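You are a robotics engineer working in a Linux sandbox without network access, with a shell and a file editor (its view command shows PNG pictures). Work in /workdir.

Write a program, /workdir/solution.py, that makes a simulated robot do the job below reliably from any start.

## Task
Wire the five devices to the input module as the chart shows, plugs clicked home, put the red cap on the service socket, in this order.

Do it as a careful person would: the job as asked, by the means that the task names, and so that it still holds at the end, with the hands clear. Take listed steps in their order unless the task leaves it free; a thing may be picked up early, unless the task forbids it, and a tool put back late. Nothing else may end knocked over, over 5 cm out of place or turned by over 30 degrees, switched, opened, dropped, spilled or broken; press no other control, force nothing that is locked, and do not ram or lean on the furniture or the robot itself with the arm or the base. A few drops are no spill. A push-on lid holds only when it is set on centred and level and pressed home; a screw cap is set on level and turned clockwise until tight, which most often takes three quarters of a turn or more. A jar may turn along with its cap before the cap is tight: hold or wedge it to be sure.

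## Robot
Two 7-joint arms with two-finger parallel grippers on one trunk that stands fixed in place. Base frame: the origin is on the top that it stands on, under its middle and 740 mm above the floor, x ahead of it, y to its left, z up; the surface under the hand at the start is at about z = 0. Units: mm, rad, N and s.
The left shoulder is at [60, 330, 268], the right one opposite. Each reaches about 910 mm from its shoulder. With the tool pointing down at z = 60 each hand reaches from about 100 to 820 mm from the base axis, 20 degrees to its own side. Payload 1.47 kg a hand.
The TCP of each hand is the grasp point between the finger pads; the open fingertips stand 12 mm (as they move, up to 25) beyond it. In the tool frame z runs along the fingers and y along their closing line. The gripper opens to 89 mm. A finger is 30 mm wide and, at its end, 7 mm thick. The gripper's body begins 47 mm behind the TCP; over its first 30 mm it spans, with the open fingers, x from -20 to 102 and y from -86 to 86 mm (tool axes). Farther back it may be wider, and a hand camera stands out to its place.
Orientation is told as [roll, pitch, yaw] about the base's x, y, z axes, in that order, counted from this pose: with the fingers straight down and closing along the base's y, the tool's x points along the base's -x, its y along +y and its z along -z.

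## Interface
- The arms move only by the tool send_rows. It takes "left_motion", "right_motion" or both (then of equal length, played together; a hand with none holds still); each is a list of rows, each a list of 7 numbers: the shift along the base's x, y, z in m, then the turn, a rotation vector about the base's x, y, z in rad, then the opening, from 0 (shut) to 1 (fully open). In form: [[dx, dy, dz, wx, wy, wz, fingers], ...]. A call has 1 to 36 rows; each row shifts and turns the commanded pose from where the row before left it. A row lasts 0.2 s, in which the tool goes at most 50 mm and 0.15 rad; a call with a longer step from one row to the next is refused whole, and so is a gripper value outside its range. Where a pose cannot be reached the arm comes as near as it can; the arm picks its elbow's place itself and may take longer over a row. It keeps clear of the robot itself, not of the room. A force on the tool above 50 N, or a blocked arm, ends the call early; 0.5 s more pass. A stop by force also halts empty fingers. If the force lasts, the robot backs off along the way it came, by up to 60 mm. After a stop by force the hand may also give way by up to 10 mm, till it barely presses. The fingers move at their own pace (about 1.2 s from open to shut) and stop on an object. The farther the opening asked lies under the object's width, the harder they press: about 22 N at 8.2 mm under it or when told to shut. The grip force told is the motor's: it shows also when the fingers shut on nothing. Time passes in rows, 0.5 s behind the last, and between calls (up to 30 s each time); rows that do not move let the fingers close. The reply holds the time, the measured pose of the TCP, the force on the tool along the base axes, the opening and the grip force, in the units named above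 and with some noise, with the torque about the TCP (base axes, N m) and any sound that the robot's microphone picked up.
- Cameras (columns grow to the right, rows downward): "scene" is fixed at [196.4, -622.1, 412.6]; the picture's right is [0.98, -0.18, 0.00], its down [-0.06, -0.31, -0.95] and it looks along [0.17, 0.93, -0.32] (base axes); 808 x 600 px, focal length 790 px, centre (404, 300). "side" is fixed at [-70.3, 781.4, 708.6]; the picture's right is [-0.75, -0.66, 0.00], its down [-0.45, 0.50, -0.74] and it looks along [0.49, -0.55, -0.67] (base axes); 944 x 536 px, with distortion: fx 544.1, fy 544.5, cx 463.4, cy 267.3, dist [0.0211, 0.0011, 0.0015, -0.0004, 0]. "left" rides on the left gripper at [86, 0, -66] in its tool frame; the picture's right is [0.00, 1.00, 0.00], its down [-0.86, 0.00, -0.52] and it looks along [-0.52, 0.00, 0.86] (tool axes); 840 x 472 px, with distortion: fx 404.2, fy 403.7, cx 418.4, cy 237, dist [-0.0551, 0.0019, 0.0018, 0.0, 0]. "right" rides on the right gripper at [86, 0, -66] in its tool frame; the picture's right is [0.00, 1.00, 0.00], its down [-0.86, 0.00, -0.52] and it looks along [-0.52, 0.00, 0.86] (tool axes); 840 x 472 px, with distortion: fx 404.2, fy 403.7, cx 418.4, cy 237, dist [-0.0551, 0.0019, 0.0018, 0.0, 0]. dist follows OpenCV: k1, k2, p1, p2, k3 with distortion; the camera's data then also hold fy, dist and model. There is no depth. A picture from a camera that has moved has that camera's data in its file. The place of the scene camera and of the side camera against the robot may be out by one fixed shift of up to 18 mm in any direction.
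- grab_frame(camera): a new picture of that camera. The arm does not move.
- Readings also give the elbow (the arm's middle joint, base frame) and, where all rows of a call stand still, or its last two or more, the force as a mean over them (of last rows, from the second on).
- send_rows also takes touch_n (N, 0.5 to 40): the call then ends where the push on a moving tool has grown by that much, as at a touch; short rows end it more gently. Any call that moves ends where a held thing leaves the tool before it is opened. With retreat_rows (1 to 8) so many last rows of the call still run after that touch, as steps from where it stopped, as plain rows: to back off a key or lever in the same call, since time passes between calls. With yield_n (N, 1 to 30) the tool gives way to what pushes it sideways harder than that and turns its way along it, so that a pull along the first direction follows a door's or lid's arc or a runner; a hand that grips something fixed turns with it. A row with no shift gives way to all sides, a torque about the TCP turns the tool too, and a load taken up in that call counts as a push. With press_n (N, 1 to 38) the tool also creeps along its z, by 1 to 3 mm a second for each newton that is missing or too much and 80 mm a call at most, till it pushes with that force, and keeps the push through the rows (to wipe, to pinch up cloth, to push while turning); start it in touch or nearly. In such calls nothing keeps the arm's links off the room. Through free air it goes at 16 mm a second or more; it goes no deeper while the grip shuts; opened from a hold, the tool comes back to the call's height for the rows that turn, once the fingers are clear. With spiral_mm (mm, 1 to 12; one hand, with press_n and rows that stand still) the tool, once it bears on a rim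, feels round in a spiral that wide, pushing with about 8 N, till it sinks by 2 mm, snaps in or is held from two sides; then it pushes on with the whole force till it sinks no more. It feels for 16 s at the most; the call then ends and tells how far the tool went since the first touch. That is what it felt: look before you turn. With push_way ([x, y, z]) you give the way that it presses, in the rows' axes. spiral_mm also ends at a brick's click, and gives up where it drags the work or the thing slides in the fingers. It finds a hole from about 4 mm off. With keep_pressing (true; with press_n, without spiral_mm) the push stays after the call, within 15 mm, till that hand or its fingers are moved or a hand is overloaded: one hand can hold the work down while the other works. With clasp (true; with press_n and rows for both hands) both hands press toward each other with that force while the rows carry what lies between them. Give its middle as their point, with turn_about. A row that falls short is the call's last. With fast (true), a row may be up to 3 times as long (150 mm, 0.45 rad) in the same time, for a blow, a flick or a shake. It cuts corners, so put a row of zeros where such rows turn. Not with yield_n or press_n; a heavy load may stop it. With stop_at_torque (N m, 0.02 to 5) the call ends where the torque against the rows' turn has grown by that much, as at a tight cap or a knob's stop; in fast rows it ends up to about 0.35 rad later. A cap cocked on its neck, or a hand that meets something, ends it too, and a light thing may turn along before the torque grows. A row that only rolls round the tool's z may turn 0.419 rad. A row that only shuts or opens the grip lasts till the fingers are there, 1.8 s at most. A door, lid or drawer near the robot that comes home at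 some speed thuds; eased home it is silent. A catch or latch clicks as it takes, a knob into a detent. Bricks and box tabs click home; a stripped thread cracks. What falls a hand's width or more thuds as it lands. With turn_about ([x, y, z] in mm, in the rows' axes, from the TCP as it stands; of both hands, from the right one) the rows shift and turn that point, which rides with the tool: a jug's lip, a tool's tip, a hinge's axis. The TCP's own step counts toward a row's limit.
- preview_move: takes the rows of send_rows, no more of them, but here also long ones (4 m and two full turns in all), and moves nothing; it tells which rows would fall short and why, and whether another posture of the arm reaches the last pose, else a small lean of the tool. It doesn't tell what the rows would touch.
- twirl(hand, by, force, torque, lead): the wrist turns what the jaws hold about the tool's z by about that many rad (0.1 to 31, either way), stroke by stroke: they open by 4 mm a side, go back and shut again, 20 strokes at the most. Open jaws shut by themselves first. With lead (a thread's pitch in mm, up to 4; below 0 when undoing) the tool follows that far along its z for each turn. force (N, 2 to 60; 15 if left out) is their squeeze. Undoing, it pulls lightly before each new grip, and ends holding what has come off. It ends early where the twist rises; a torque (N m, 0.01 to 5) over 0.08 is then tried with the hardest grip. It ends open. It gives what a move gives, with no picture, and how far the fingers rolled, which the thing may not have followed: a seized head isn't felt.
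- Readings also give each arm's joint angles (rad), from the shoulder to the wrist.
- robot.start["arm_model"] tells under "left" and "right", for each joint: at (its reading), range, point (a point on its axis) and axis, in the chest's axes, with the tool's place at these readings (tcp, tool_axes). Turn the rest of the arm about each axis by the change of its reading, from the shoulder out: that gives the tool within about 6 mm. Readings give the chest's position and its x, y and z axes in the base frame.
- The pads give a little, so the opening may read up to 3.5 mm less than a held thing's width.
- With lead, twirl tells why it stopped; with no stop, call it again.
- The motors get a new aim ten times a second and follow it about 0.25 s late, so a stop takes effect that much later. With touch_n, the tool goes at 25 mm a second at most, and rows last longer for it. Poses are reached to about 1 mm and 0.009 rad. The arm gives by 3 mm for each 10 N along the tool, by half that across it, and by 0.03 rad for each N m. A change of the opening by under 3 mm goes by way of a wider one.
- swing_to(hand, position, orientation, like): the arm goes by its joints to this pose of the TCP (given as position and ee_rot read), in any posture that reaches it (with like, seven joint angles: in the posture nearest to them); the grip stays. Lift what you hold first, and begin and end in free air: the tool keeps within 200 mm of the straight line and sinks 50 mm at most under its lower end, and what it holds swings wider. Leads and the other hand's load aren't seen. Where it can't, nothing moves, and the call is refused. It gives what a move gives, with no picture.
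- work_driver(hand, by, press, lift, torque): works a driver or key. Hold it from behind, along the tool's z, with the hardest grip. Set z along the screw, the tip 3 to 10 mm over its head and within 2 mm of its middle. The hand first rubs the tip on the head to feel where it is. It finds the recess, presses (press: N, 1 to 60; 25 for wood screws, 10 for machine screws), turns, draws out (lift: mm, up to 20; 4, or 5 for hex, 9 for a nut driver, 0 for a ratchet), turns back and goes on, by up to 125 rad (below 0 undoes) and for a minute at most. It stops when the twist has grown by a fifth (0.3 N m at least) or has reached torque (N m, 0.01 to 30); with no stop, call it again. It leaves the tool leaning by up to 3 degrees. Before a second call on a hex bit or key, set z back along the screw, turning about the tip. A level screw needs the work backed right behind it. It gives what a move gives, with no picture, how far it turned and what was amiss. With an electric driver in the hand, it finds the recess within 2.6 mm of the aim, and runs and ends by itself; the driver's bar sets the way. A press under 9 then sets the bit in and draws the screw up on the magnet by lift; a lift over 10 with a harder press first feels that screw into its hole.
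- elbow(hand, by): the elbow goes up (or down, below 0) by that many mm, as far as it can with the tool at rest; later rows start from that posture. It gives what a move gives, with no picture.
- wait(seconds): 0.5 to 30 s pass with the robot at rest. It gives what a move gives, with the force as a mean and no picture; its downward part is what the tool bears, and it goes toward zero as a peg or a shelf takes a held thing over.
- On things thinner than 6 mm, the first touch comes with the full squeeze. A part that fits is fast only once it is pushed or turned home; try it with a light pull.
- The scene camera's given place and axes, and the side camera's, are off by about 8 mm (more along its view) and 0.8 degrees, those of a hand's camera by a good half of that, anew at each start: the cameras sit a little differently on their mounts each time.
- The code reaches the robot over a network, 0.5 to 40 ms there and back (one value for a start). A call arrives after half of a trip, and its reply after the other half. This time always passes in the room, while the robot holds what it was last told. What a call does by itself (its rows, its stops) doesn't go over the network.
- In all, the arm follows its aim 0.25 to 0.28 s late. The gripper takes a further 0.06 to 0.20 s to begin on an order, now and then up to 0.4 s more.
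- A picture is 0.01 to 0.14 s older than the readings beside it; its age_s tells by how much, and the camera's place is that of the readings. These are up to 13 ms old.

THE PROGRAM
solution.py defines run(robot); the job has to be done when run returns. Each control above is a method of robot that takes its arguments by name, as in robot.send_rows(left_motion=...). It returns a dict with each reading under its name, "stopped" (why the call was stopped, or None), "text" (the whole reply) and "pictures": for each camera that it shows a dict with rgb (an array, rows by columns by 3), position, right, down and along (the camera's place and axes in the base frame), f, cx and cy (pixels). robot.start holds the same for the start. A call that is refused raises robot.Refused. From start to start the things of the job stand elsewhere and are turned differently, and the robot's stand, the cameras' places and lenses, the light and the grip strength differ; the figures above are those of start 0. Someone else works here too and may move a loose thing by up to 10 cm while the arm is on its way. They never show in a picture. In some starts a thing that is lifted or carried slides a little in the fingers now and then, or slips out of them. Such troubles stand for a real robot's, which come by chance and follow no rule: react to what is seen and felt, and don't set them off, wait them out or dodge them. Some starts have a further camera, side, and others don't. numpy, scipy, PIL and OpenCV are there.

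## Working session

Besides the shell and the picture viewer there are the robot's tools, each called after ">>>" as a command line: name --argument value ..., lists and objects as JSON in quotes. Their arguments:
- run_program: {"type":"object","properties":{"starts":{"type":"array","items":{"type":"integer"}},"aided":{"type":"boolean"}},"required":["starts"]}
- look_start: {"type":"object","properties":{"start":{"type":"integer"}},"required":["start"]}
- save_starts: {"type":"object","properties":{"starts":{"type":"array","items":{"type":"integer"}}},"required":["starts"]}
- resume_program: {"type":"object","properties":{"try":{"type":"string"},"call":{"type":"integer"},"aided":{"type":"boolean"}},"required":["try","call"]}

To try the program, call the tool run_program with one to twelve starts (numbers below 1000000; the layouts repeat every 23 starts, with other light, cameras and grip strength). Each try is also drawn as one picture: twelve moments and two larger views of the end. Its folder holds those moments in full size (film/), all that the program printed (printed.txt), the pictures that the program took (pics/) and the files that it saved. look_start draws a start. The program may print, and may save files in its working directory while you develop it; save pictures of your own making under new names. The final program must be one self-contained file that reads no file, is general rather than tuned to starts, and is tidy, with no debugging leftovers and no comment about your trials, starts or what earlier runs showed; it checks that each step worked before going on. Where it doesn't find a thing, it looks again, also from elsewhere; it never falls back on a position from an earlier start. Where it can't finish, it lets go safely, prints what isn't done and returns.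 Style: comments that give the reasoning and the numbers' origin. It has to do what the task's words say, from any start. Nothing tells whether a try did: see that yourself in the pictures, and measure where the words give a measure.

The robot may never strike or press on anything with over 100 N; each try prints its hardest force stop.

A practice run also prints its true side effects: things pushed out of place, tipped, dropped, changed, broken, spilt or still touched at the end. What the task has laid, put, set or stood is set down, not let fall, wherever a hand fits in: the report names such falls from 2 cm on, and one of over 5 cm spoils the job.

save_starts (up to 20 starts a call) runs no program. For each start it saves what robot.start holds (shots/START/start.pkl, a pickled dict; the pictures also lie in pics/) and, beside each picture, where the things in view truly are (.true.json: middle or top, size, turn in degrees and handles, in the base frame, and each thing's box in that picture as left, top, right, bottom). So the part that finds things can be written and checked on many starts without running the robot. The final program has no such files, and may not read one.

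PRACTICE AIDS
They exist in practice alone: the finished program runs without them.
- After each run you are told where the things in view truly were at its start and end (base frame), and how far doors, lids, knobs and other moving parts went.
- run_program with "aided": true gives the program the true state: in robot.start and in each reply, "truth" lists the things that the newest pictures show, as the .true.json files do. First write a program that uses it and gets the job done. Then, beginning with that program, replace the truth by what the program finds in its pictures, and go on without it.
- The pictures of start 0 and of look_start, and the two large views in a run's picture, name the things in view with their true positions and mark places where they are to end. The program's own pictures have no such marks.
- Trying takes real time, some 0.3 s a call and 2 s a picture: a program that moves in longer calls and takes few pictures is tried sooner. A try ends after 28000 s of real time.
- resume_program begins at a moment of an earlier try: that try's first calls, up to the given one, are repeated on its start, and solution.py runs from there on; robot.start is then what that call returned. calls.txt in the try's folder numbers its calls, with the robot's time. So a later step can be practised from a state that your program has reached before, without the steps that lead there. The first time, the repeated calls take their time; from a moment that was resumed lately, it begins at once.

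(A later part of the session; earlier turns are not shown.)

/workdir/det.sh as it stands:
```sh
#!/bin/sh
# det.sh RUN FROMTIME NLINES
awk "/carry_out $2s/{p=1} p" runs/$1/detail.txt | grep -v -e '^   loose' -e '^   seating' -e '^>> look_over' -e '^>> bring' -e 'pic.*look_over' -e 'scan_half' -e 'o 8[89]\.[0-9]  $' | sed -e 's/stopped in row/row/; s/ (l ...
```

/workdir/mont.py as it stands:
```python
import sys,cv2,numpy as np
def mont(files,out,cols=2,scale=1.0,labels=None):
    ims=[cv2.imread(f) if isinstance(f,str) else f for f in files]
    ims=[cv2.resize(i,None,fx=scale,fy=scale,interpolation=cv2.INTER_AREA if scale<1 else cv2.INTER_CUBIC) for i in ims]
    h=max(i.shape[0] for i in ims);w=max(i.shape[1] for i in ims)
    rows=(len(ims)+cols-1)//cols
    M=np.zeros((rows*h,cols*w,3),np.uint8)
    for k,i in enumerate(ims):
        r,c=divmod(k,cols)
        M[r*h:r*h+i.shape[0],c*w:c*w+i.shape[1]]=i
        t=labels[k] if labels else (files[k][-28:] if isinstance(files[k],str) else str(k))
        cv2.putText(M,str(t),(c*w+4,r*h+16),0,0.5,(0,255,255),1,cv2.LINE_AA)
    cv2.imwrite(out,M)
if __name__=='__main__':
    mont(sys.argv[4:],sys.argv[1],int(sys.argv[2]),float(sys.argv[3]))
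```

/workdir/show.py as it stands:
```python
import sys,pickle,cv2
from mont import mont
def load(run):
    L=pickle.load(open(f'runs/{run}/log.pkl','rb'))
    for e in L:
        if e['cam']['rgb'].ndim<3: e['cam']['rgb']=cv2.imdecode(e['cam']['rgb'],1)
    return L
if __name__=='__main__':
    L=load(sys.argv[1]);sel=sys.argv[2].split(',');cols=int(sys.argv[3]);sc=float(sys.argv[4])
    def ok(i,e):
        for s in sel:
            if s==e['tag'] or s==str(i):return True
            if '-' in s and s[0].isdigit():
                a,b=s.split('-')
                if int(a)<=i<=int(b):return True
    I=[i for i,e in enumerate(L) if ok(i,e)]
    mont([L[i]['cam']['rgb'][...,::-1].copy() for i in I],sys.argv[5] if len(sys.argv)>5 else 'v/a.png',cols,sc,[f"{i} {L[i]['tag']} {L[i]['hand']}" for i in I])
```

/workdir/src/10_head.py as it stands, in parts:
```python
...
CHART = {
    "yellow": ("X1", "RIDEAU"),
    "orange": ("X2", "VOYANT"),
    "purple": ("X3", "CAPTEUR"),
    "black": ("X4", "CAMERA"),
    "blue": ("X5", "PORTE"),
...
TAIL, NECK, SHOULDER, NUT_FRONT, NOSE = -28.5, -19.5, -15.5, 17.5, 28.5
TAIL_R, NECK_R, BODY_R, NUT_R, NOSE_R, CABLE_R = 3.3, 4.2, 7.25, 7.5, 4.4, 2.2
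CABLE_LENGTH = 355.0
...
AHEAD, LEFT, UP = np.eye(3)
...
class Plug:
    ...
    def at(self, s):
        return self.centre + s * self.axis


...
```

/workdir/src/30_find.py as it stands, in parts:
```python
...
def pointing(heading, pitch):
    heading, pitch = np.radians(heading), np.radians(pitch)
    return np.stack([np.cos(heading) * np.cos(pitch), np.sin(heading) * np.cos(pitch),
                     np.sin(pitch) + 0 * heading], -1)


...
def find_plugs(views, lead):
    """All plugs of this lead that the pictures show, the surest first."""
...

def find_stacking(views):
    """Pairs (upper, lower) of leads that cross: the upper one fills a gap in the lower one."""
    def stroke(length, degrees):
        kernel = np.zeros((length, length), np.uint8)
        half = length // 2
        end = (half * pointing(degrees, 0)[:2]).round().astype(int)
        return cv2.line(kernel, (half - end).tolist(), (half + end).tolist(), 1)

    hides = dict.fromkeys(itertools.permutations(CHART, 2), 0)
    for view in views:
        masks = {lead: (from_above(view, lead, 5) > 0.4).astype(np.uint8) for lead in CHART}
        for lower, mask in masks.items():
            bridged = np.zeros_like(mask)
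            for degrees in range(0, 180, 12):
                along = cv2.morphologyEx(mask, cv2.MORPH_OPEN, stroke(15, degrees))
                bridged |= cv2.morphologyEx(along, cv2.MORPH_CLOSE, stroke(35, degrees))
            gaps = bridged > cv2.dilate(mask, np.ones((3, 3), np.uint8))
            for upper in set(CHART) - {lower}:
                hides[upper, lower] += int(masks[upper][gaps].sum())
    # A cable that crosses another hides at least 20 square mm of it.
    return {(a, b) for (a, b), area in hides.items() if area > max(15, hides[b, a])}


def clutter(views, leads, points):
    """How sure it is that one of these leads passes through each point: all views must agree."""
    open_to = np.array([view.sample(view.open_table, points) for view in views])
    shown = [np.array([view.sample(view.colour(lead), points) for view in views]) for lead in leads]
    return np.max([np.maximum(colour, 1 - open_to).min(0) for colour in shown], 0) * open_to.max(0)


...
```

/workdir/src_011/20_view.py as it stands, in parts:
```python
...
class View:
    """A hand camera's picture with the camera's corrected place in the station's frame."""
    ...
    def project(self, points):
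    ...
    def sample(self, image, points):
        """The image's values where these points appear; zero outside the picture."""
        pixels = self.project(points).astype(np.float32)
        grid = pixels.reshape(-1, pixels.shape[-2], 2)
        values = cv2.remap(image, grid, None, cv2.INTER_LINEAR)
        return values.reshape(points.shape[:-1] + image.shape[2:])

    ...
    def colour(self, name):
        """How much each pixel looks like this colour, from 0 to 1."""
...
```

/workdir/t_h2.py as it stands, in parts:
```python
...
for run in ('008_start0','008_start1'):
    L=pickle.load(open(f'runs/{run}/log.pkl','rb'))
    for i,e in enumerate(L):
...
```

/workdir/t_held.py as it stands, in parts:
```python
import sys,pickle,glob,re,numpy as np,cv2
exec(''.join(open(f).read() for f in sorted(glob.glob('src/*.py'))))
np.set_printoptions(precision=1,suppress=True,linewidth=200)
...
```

View /workdir/v/a.png

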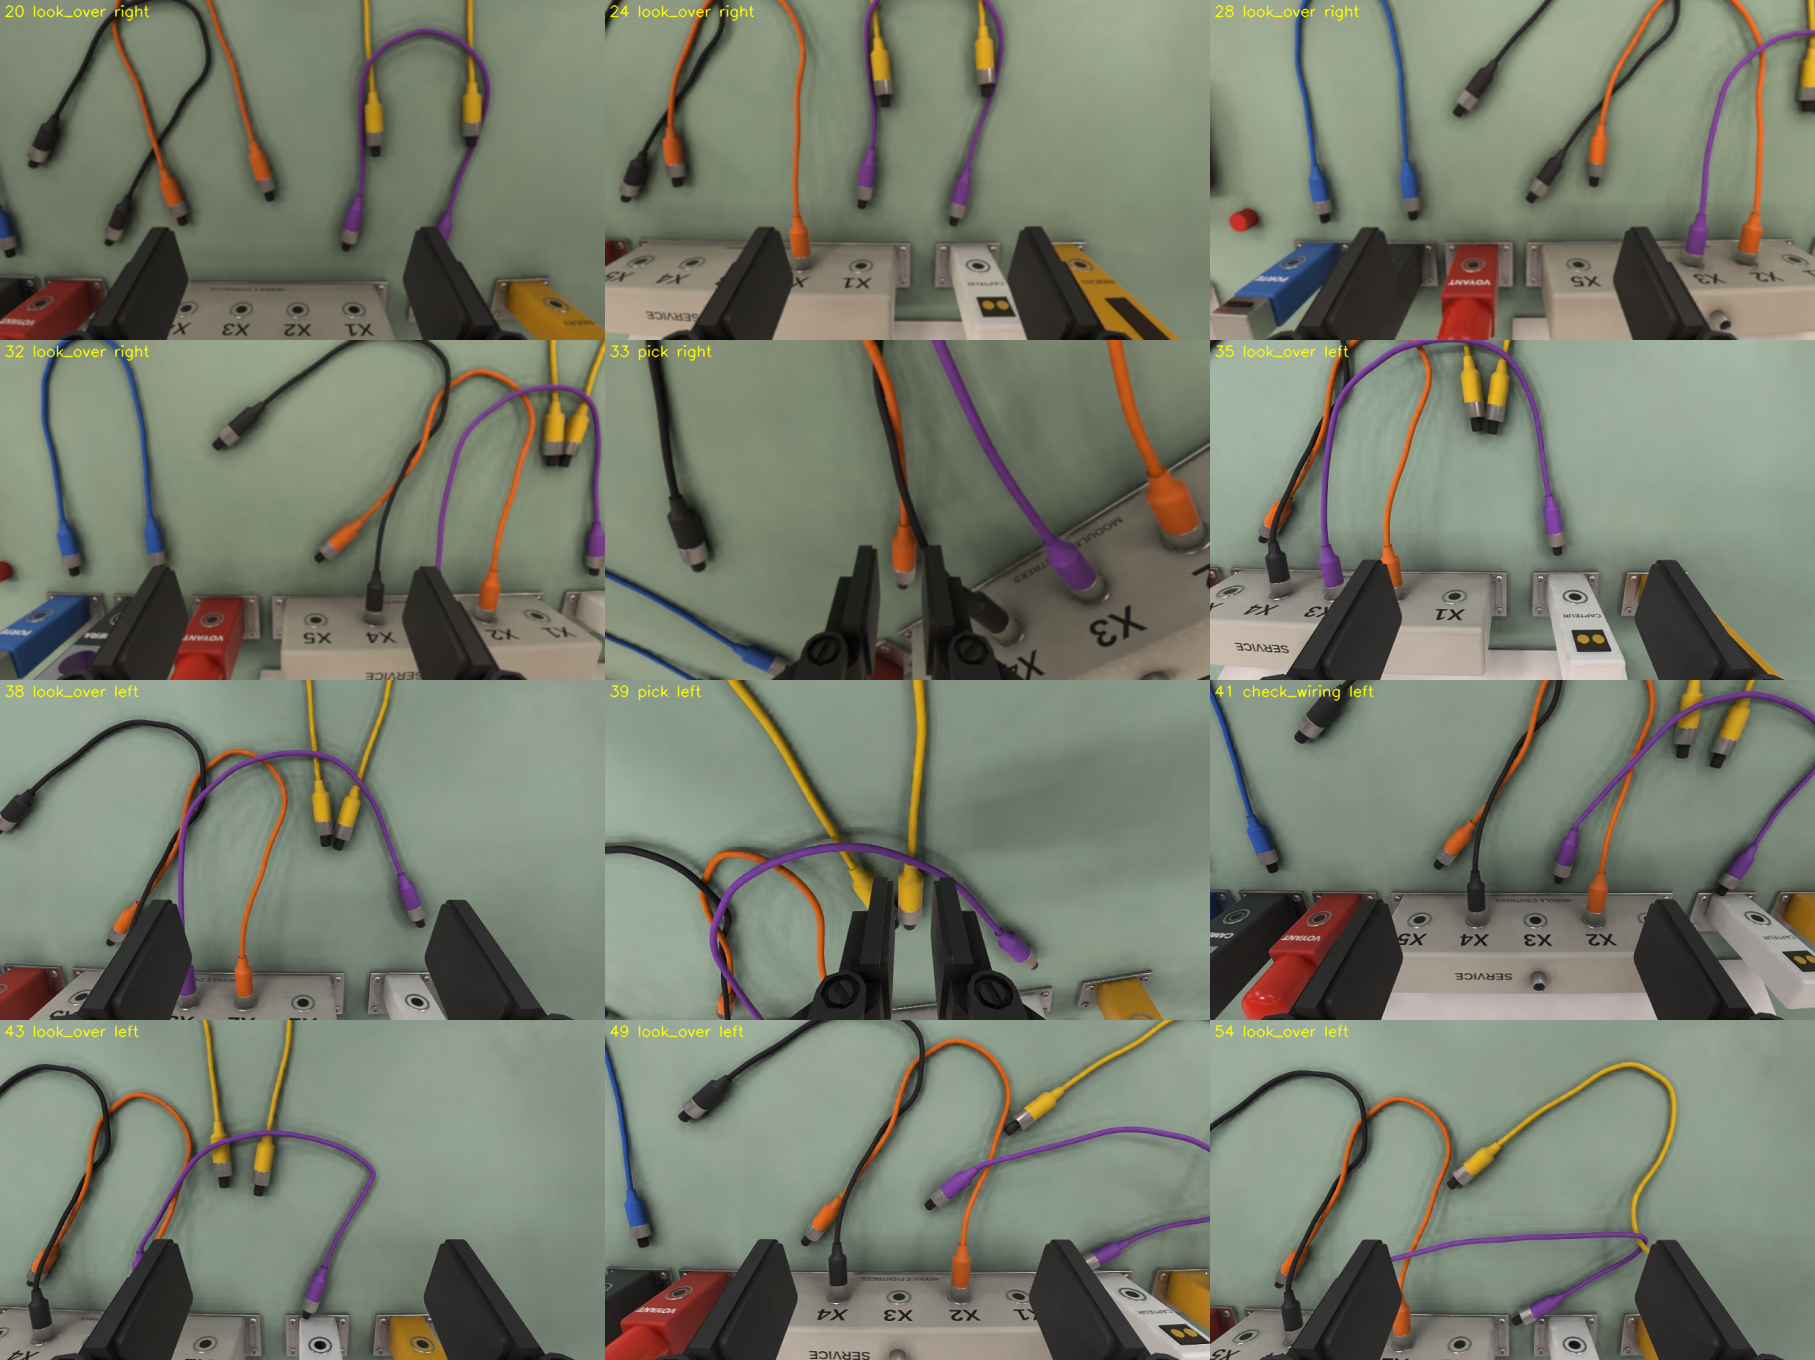

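View /workdir/v/b.png

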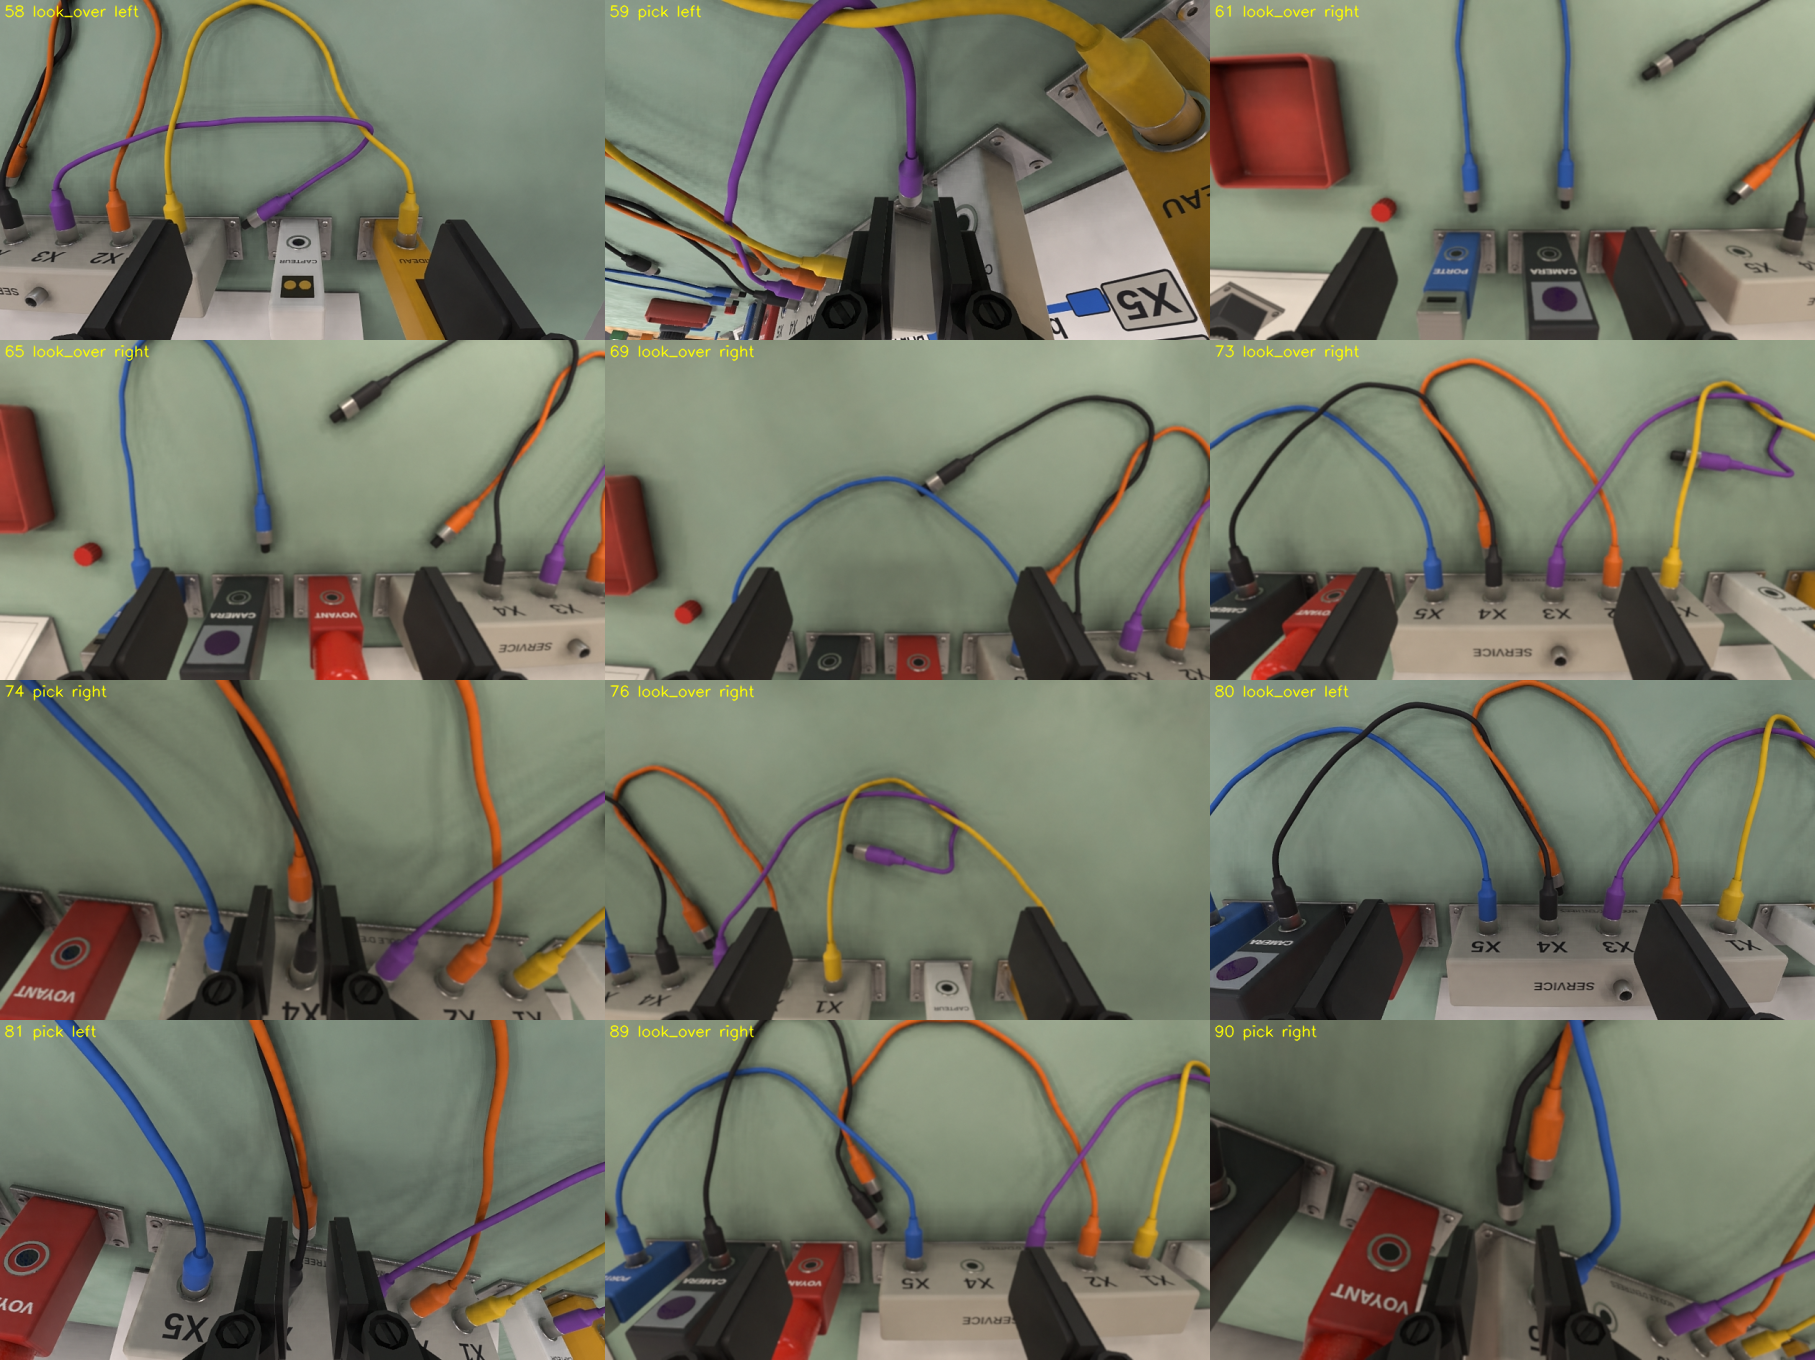

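```bash
cd /workdir && ./det.sh 013_start10 179 10; ./det.sh 013_start10 384 20 | cut -c1-260;  ./det.sh 013_start10 759 14; python3 show.py 013_start10 scan_half 3 0.72 v/a.png; python3 show.py 013_start10 5-7,13-15 3 0.75 v/a.png
```

```text
>> carry_out 179s #33 ri orange VOYANT (-60,-77,10 h-43 p-9 s0.97) 
>> pick    cost 6.0 gap 18 (-36,-0,23 h-180 p10 s0.00)
   r 186.5 [-86.9 -53.   83. ] e [-0.2 -0.9 -0.8] f [ 0.1  0.1 -0.1] o 18.5  
   pic 33 pick
   r 188.9 [-87.1 -51.5  49.3] e [-0.3  0.7  0.5] f [ 0.6 -1.   1.1] o 18.2 T4} 
   r 191.0 [-85.2 -51.4  32.4] e [1.6 0.8 0.6] f [ 0.1 -0.3  4.2] o 18.2 T4} 
   r 192.3 [-86.  -50.4  33.7] e  f [-1.   0.7  5.6] o 0.1  
PRINT Setback: the fingers missed the orange plug.
>> recover 
   r 193.3 [-86.3 -51.7  42. ] e [  -0.3   -1.3 -133. ] f [1.2 0.6 2.3] o 0.1  ['row 3: the held thing left the tool']
>> carry_out 384s #59 li purple CAPTEUR (-9,169,8 h-54 p0 s0.96) 
>> pick    cost 7.5 gap 14.5 (-42,0,41 h180 p24 s0.00)
   l 390.8 [-40.9 214.1  80.3] e [-0.3  0.5 -0.5] f [0.4 0.6 0.2] o 14.5  
   pic 59 pick
   l 393.3 [-39.5 214.3  46.3] e [0.7 0.8 0.5] f [0.  0.2 0.4] o 14.5 T4} 
   l 395.5 [-40.  213.9  29. ] e [0.2 0.4 0.2] f [ 0.8 -0.3  0.4] o 14.5 T4} ['row 7: TOUCH']
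   l 396.9 [-40.  213.9  29. ] e  f [-0.3  0.   0.2] o 3.8  
   l 398.1 [-57.8 235.9  31.2] e [-1.4 -0.7  0.2] f [-0.8 -0.6 -1. ] o 3.8  
>> lay_down    lay (-80,200,8 h0 p0 s0.00)
   l 400.0 [-127.7  217.5   79. ] e [12.4 17.5  0.3] f [0.7 0.  0. ] o 3.8  ['left hand out of reach, approached as far as the arm can: row 6 (row 6: joint 4 at its end (
PRINT Setback: the left arm fell short.
>> recover 
   l 401.3 [-127.1  217.5   79.3] e [ 0.6 -0.   0.3] f [ 0.2 -1.   0.5] o 3.8  
>> put_down 
   l 402.3 [-129.2  218.3   41.3] e [-1.5  0.8 -0.2] f [1. 0. 1.] o 3.8  
   l 403.9 [-127.2  217.3   34.1] e [ 0.5 -0.2  6.6] f [-0.5 -1.   3.4] o 3.8 T4} ['row 5: TOUCH']
   l 405.1 [-127.3  217.1   33.7] e  f [-0.4 -1.2  2.5] o 13.6  
   l 406.4 [-142.   219.6   98.7] e [ 0.6 -0.6  0.5] f [ 1.  -0.6 -0.2] o 13.6  
   choice ('PORTE', '(-52,-340,8 h0 p-2 s0.97)', 2)
   l 409.3 [-100.5  380.3  328.8] e [-1.5  0.7 -1.1] f [-0.2 -0.4  0.2] o 13.6  ['heard: thud']
>> carry_out 759s #107 li orange VOYANT (-73,-149,9 h19 p-0 s0.88) 
>> pick    cost 5.0 gap 25 (-6,-0,19 h180 p10 s0.00)
   l 763.6 [ -80.5 -151.4   77.9] e [ 0.6  0.5 -1. ] f [-1.3 -0.9  1.1] o 25.2  
   pic 107 pick
   l 766.0 [ -81.6 -151.7   44.4] e [-0.8  0.2  0.5] f [ 0.5 -0.5  0.9] o 25.6 T4} 
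   l 768.2 [ -80.5 -152.6   31.6] e [ 0.3 -0.7  4.7] f [0.7 0.2 2. ] o 25.6 T4} ['row 7: TOUCH']
   l 769.7 [ -80.2 -153.1   35.9] e  f [-0.7  2.4  9.8] o 13.0  
>> plug_in 
   l 772.3 [ -59.8 -189.4   69.6] e [-0.5  0.6 -3. ] f [-1.  -0.7  2.9] o 3.5  
   pic 108 plug_in
   held (-51,-192,42 h0 p0 s-0.01) nose moved [ 0.  -3.   0.1]
PRINT    held (-51,-192,42 h0 p0 s-0.01) nose moved [ 0.  -3.   0.1]
>> lay_down    lay (-80,-220,8 h0 p0 s0.00)
   l 774.4 [ -93.2 -219.7   82.4] e [ 0.6  0.3 -2.2] f [-0.2  0.8 -1.8] o 3.5  
```

View /workdir/v/a.png

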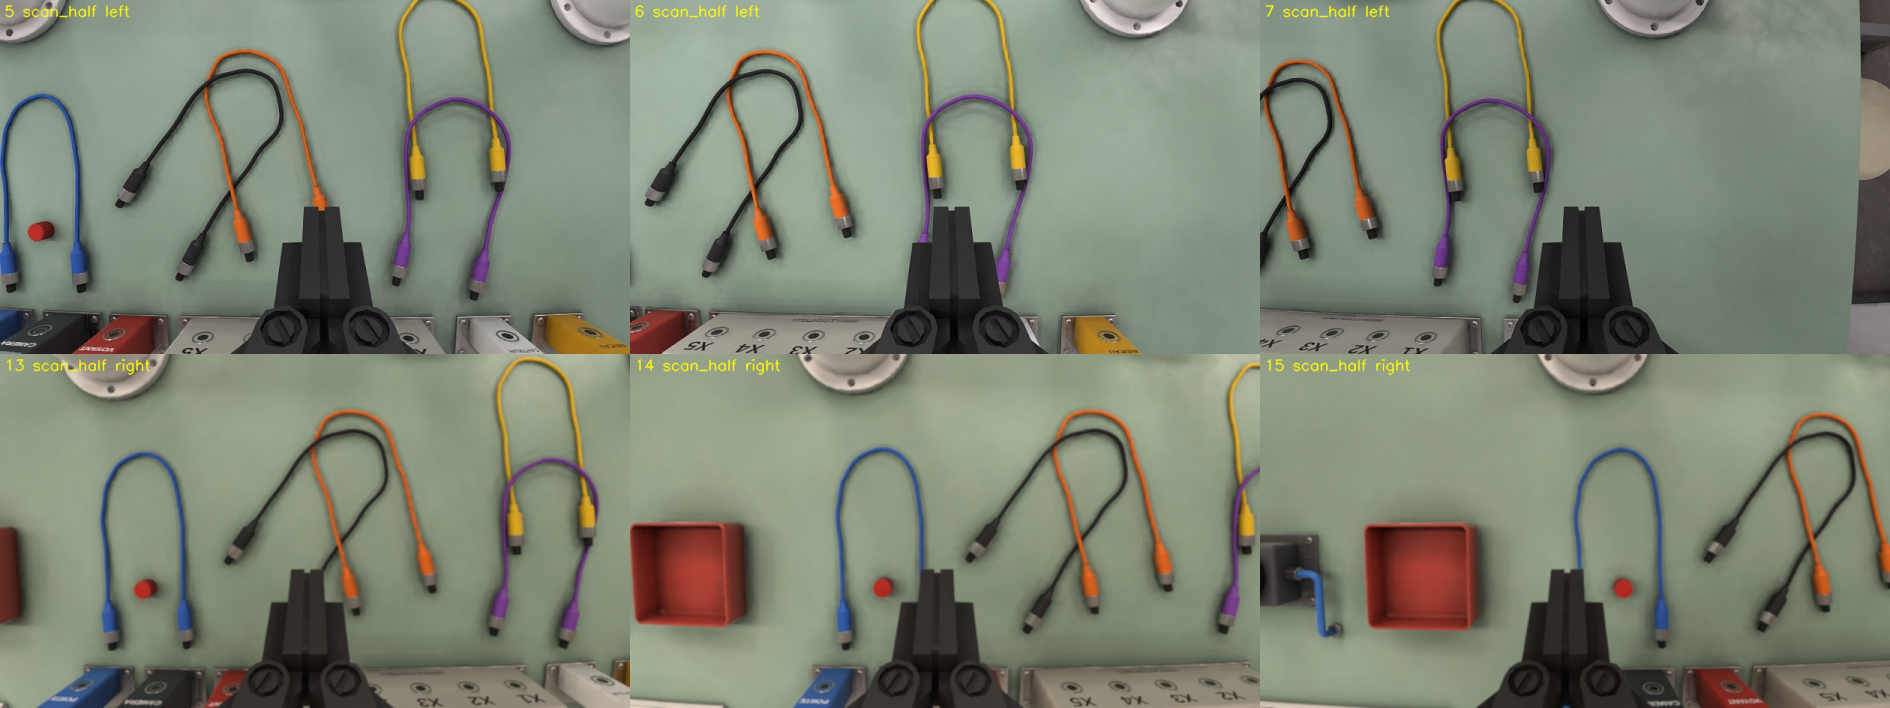

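```bash
cd /workdir && python3 - <<'EOF'
def sub(f,a,b):
    s=open(f).read(); assert s.count(a)==1,(f,a,s.count(a)); open(f,'w').write(s.replace(a,b))
def between(f,a,b,new):
    s=open(f).read(); i=s.index(a); j=s.index(b,i); open(f,'w').write(s[:i]+new+s[j:])
between('src/30_find.py','def find_stacking','def clutter','''# ---------------------------------------------------------------- cables

TRACE_STEP = 6.0


def showing(views, lead, points):
    """How much each point has the lead's colour, as a mean over the pictures that show it."""
    open_to = np.array([view.sample(view.open_table, points) for view in views])
    colours = np.array([view.sample(view.colour(lead), points) for view in views])
    return (open_to * colours).sum(0) / np.maximum(open_to.sum(0), 1)


def trace_cable(views, lead, plug):
    """Points along the half of the cable behind this plug, from a beam search for its colour."""
    bends, rises = np.array(list(itertools.product(range(-24, 25, 6), (-3, -1.5, 0, 1.5, 3)))).T
    paths, headings, merits = plug.at(TAIL)[None, None], np.array([plug.heading + 180]), np.zeros(1)
    for _ in range(int(CABLE_LENGTH / 2 / TRACE_STEP)):
        turned = headings[:, None] + bends
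        points = paths[:, -1, None] + TRACE_STEP * pointing(turned, 0) + rises[:, None] * UP
        points[..., 2] = np.maximum(points[..., 2], CABLE_R)
        aside = 1.3 * pointing(turned + 90, 0)
        # Both flanks should have the colour; a cable bends and rises little, and tends to the table.
        gains = (merits[:, None] + sum(showing(views, lead, points + side * aside) for side in (-1, 1)) / 2
                 - (bends / 45) ** 2 - 0.03 * np.abs(rises) - 0.004 * points[..., 2]).ravel()
        points, turned, order = points.reshape(-1, 3), turned.ravel(), np.argsort(-gains)[:600]
        unlike = np.unique(np.c_[points[order] / 1.5, turned[order] / 6].round(), axis=0, return_index=True)[1]
        best = order[np.sort(unlike)[:80]]
        paths = np.concatenate([paths[best // len(bends)], points[best, None]], 1)
        headings, merits = turned[best], gains[best]
    return paths[0]


def find_covers(views, lead, plug, cable):
    """For each lead that lies over this plug's body or cable, how far behind the tail it first does."""
    line = np.vstack([plug.centre, cable])
    knots = np.r_[TAIL, TRACE_STEP * np.arange(len(cable))]
    run = np.arange(TAIL, knots[-1])
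    points = np.stack([np.interp(run, knots, column) for column in line.T], 1)
    covers = {}
    for other in set(CHART) - {lead}:
        places = []
        for view in views:
            hidden = view.sample((view.colour(other) - view.colour(lead)) * view.open_table, points)
            # Where the trace has lost the cable, its own colour does not come back on both sides.
            own = view.sample(view.colour(lead), points) > 0.5
            between = (np.cumsum(own) > 0) & (np.cumsum(own[::-1])[::-1] > 3)
            places += run[between & (np.convolve(hidden, np.ones(3) / 3, "same") > 0.4)][:1].tolist()
        if len(places) >= min(len(views), 2):
            covers[other] = np.median(places)
    return covers


''')
EOF
cat > t_trace.py <<'EOF'
import sys,pickle,glob,re,time,numpy as np,cv2
from mont import mont
exec(''.join(open(f).read() for f in sorted(glob.glob('src/*.py'))))
def getviews(run,idx):
    L=pickle.load(open(f'runs/{run}/log.pkl','rb'));out=[]
    if idx=='scan':
        idx=[i for i,e in enumerate(L) if e['tag']=='scan_half'][:6]
    for i in idx:
        e=L[i];cam=dict(e['cam']);cam['rgb']=cv2.imdecode(cam['rgb'],1);out.append(View(cam,e['opening'],e['cal']))
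    return out
if __name__=='__main__':
  ims=[];labs=[]
  for a in sys.argv[1:]:
    run,sel=a.split(':');idx='scan' if sel=='scan' else [int(x) for x in sel.split(',')]
    V=getviews(run,idx);show=V[0] if sel!='scan' else V[0];im=show.rgb[...,::-1].astype(np.uint8).copy();t=0
    for lead in CHART:
        for p in [p for p in find_plugs(V,lead) if p.score>.45 and p.centre[0]<-8 and p.centre[2]<35][:2]:
            t0=time.time();c=trace_cable(V,lead,p);cov=find_covers(V,lead,p,c);t+=time.time()-t0
            for q in show.project(c): cv2.circle(im,(int(q[0]),int(q[1])),1,(255,255,255),-1)
            q=show.project(p.at(NOSE+12));cv2.putText(im,' '.join(f'{k[:3]}{v:.0f}' for k,v in cov.items()),(int(q[0])-20,int(q[1])),0,.55,(0,255,255),2)
    ims.append(im);labs.append(f'{a} {t:.1f}s')
  mont(ims,'v/a.png',3,.75,labs)
EOF
python3 t_trace.py 013_start10:scan 013_start1:scan 011_start17:scan 011_start12:scan 011_start15:scan 013_start10:31,32 013_start10:37,38 013_start10:72,73 013_start10:88,89
```

```text
(no output)
```

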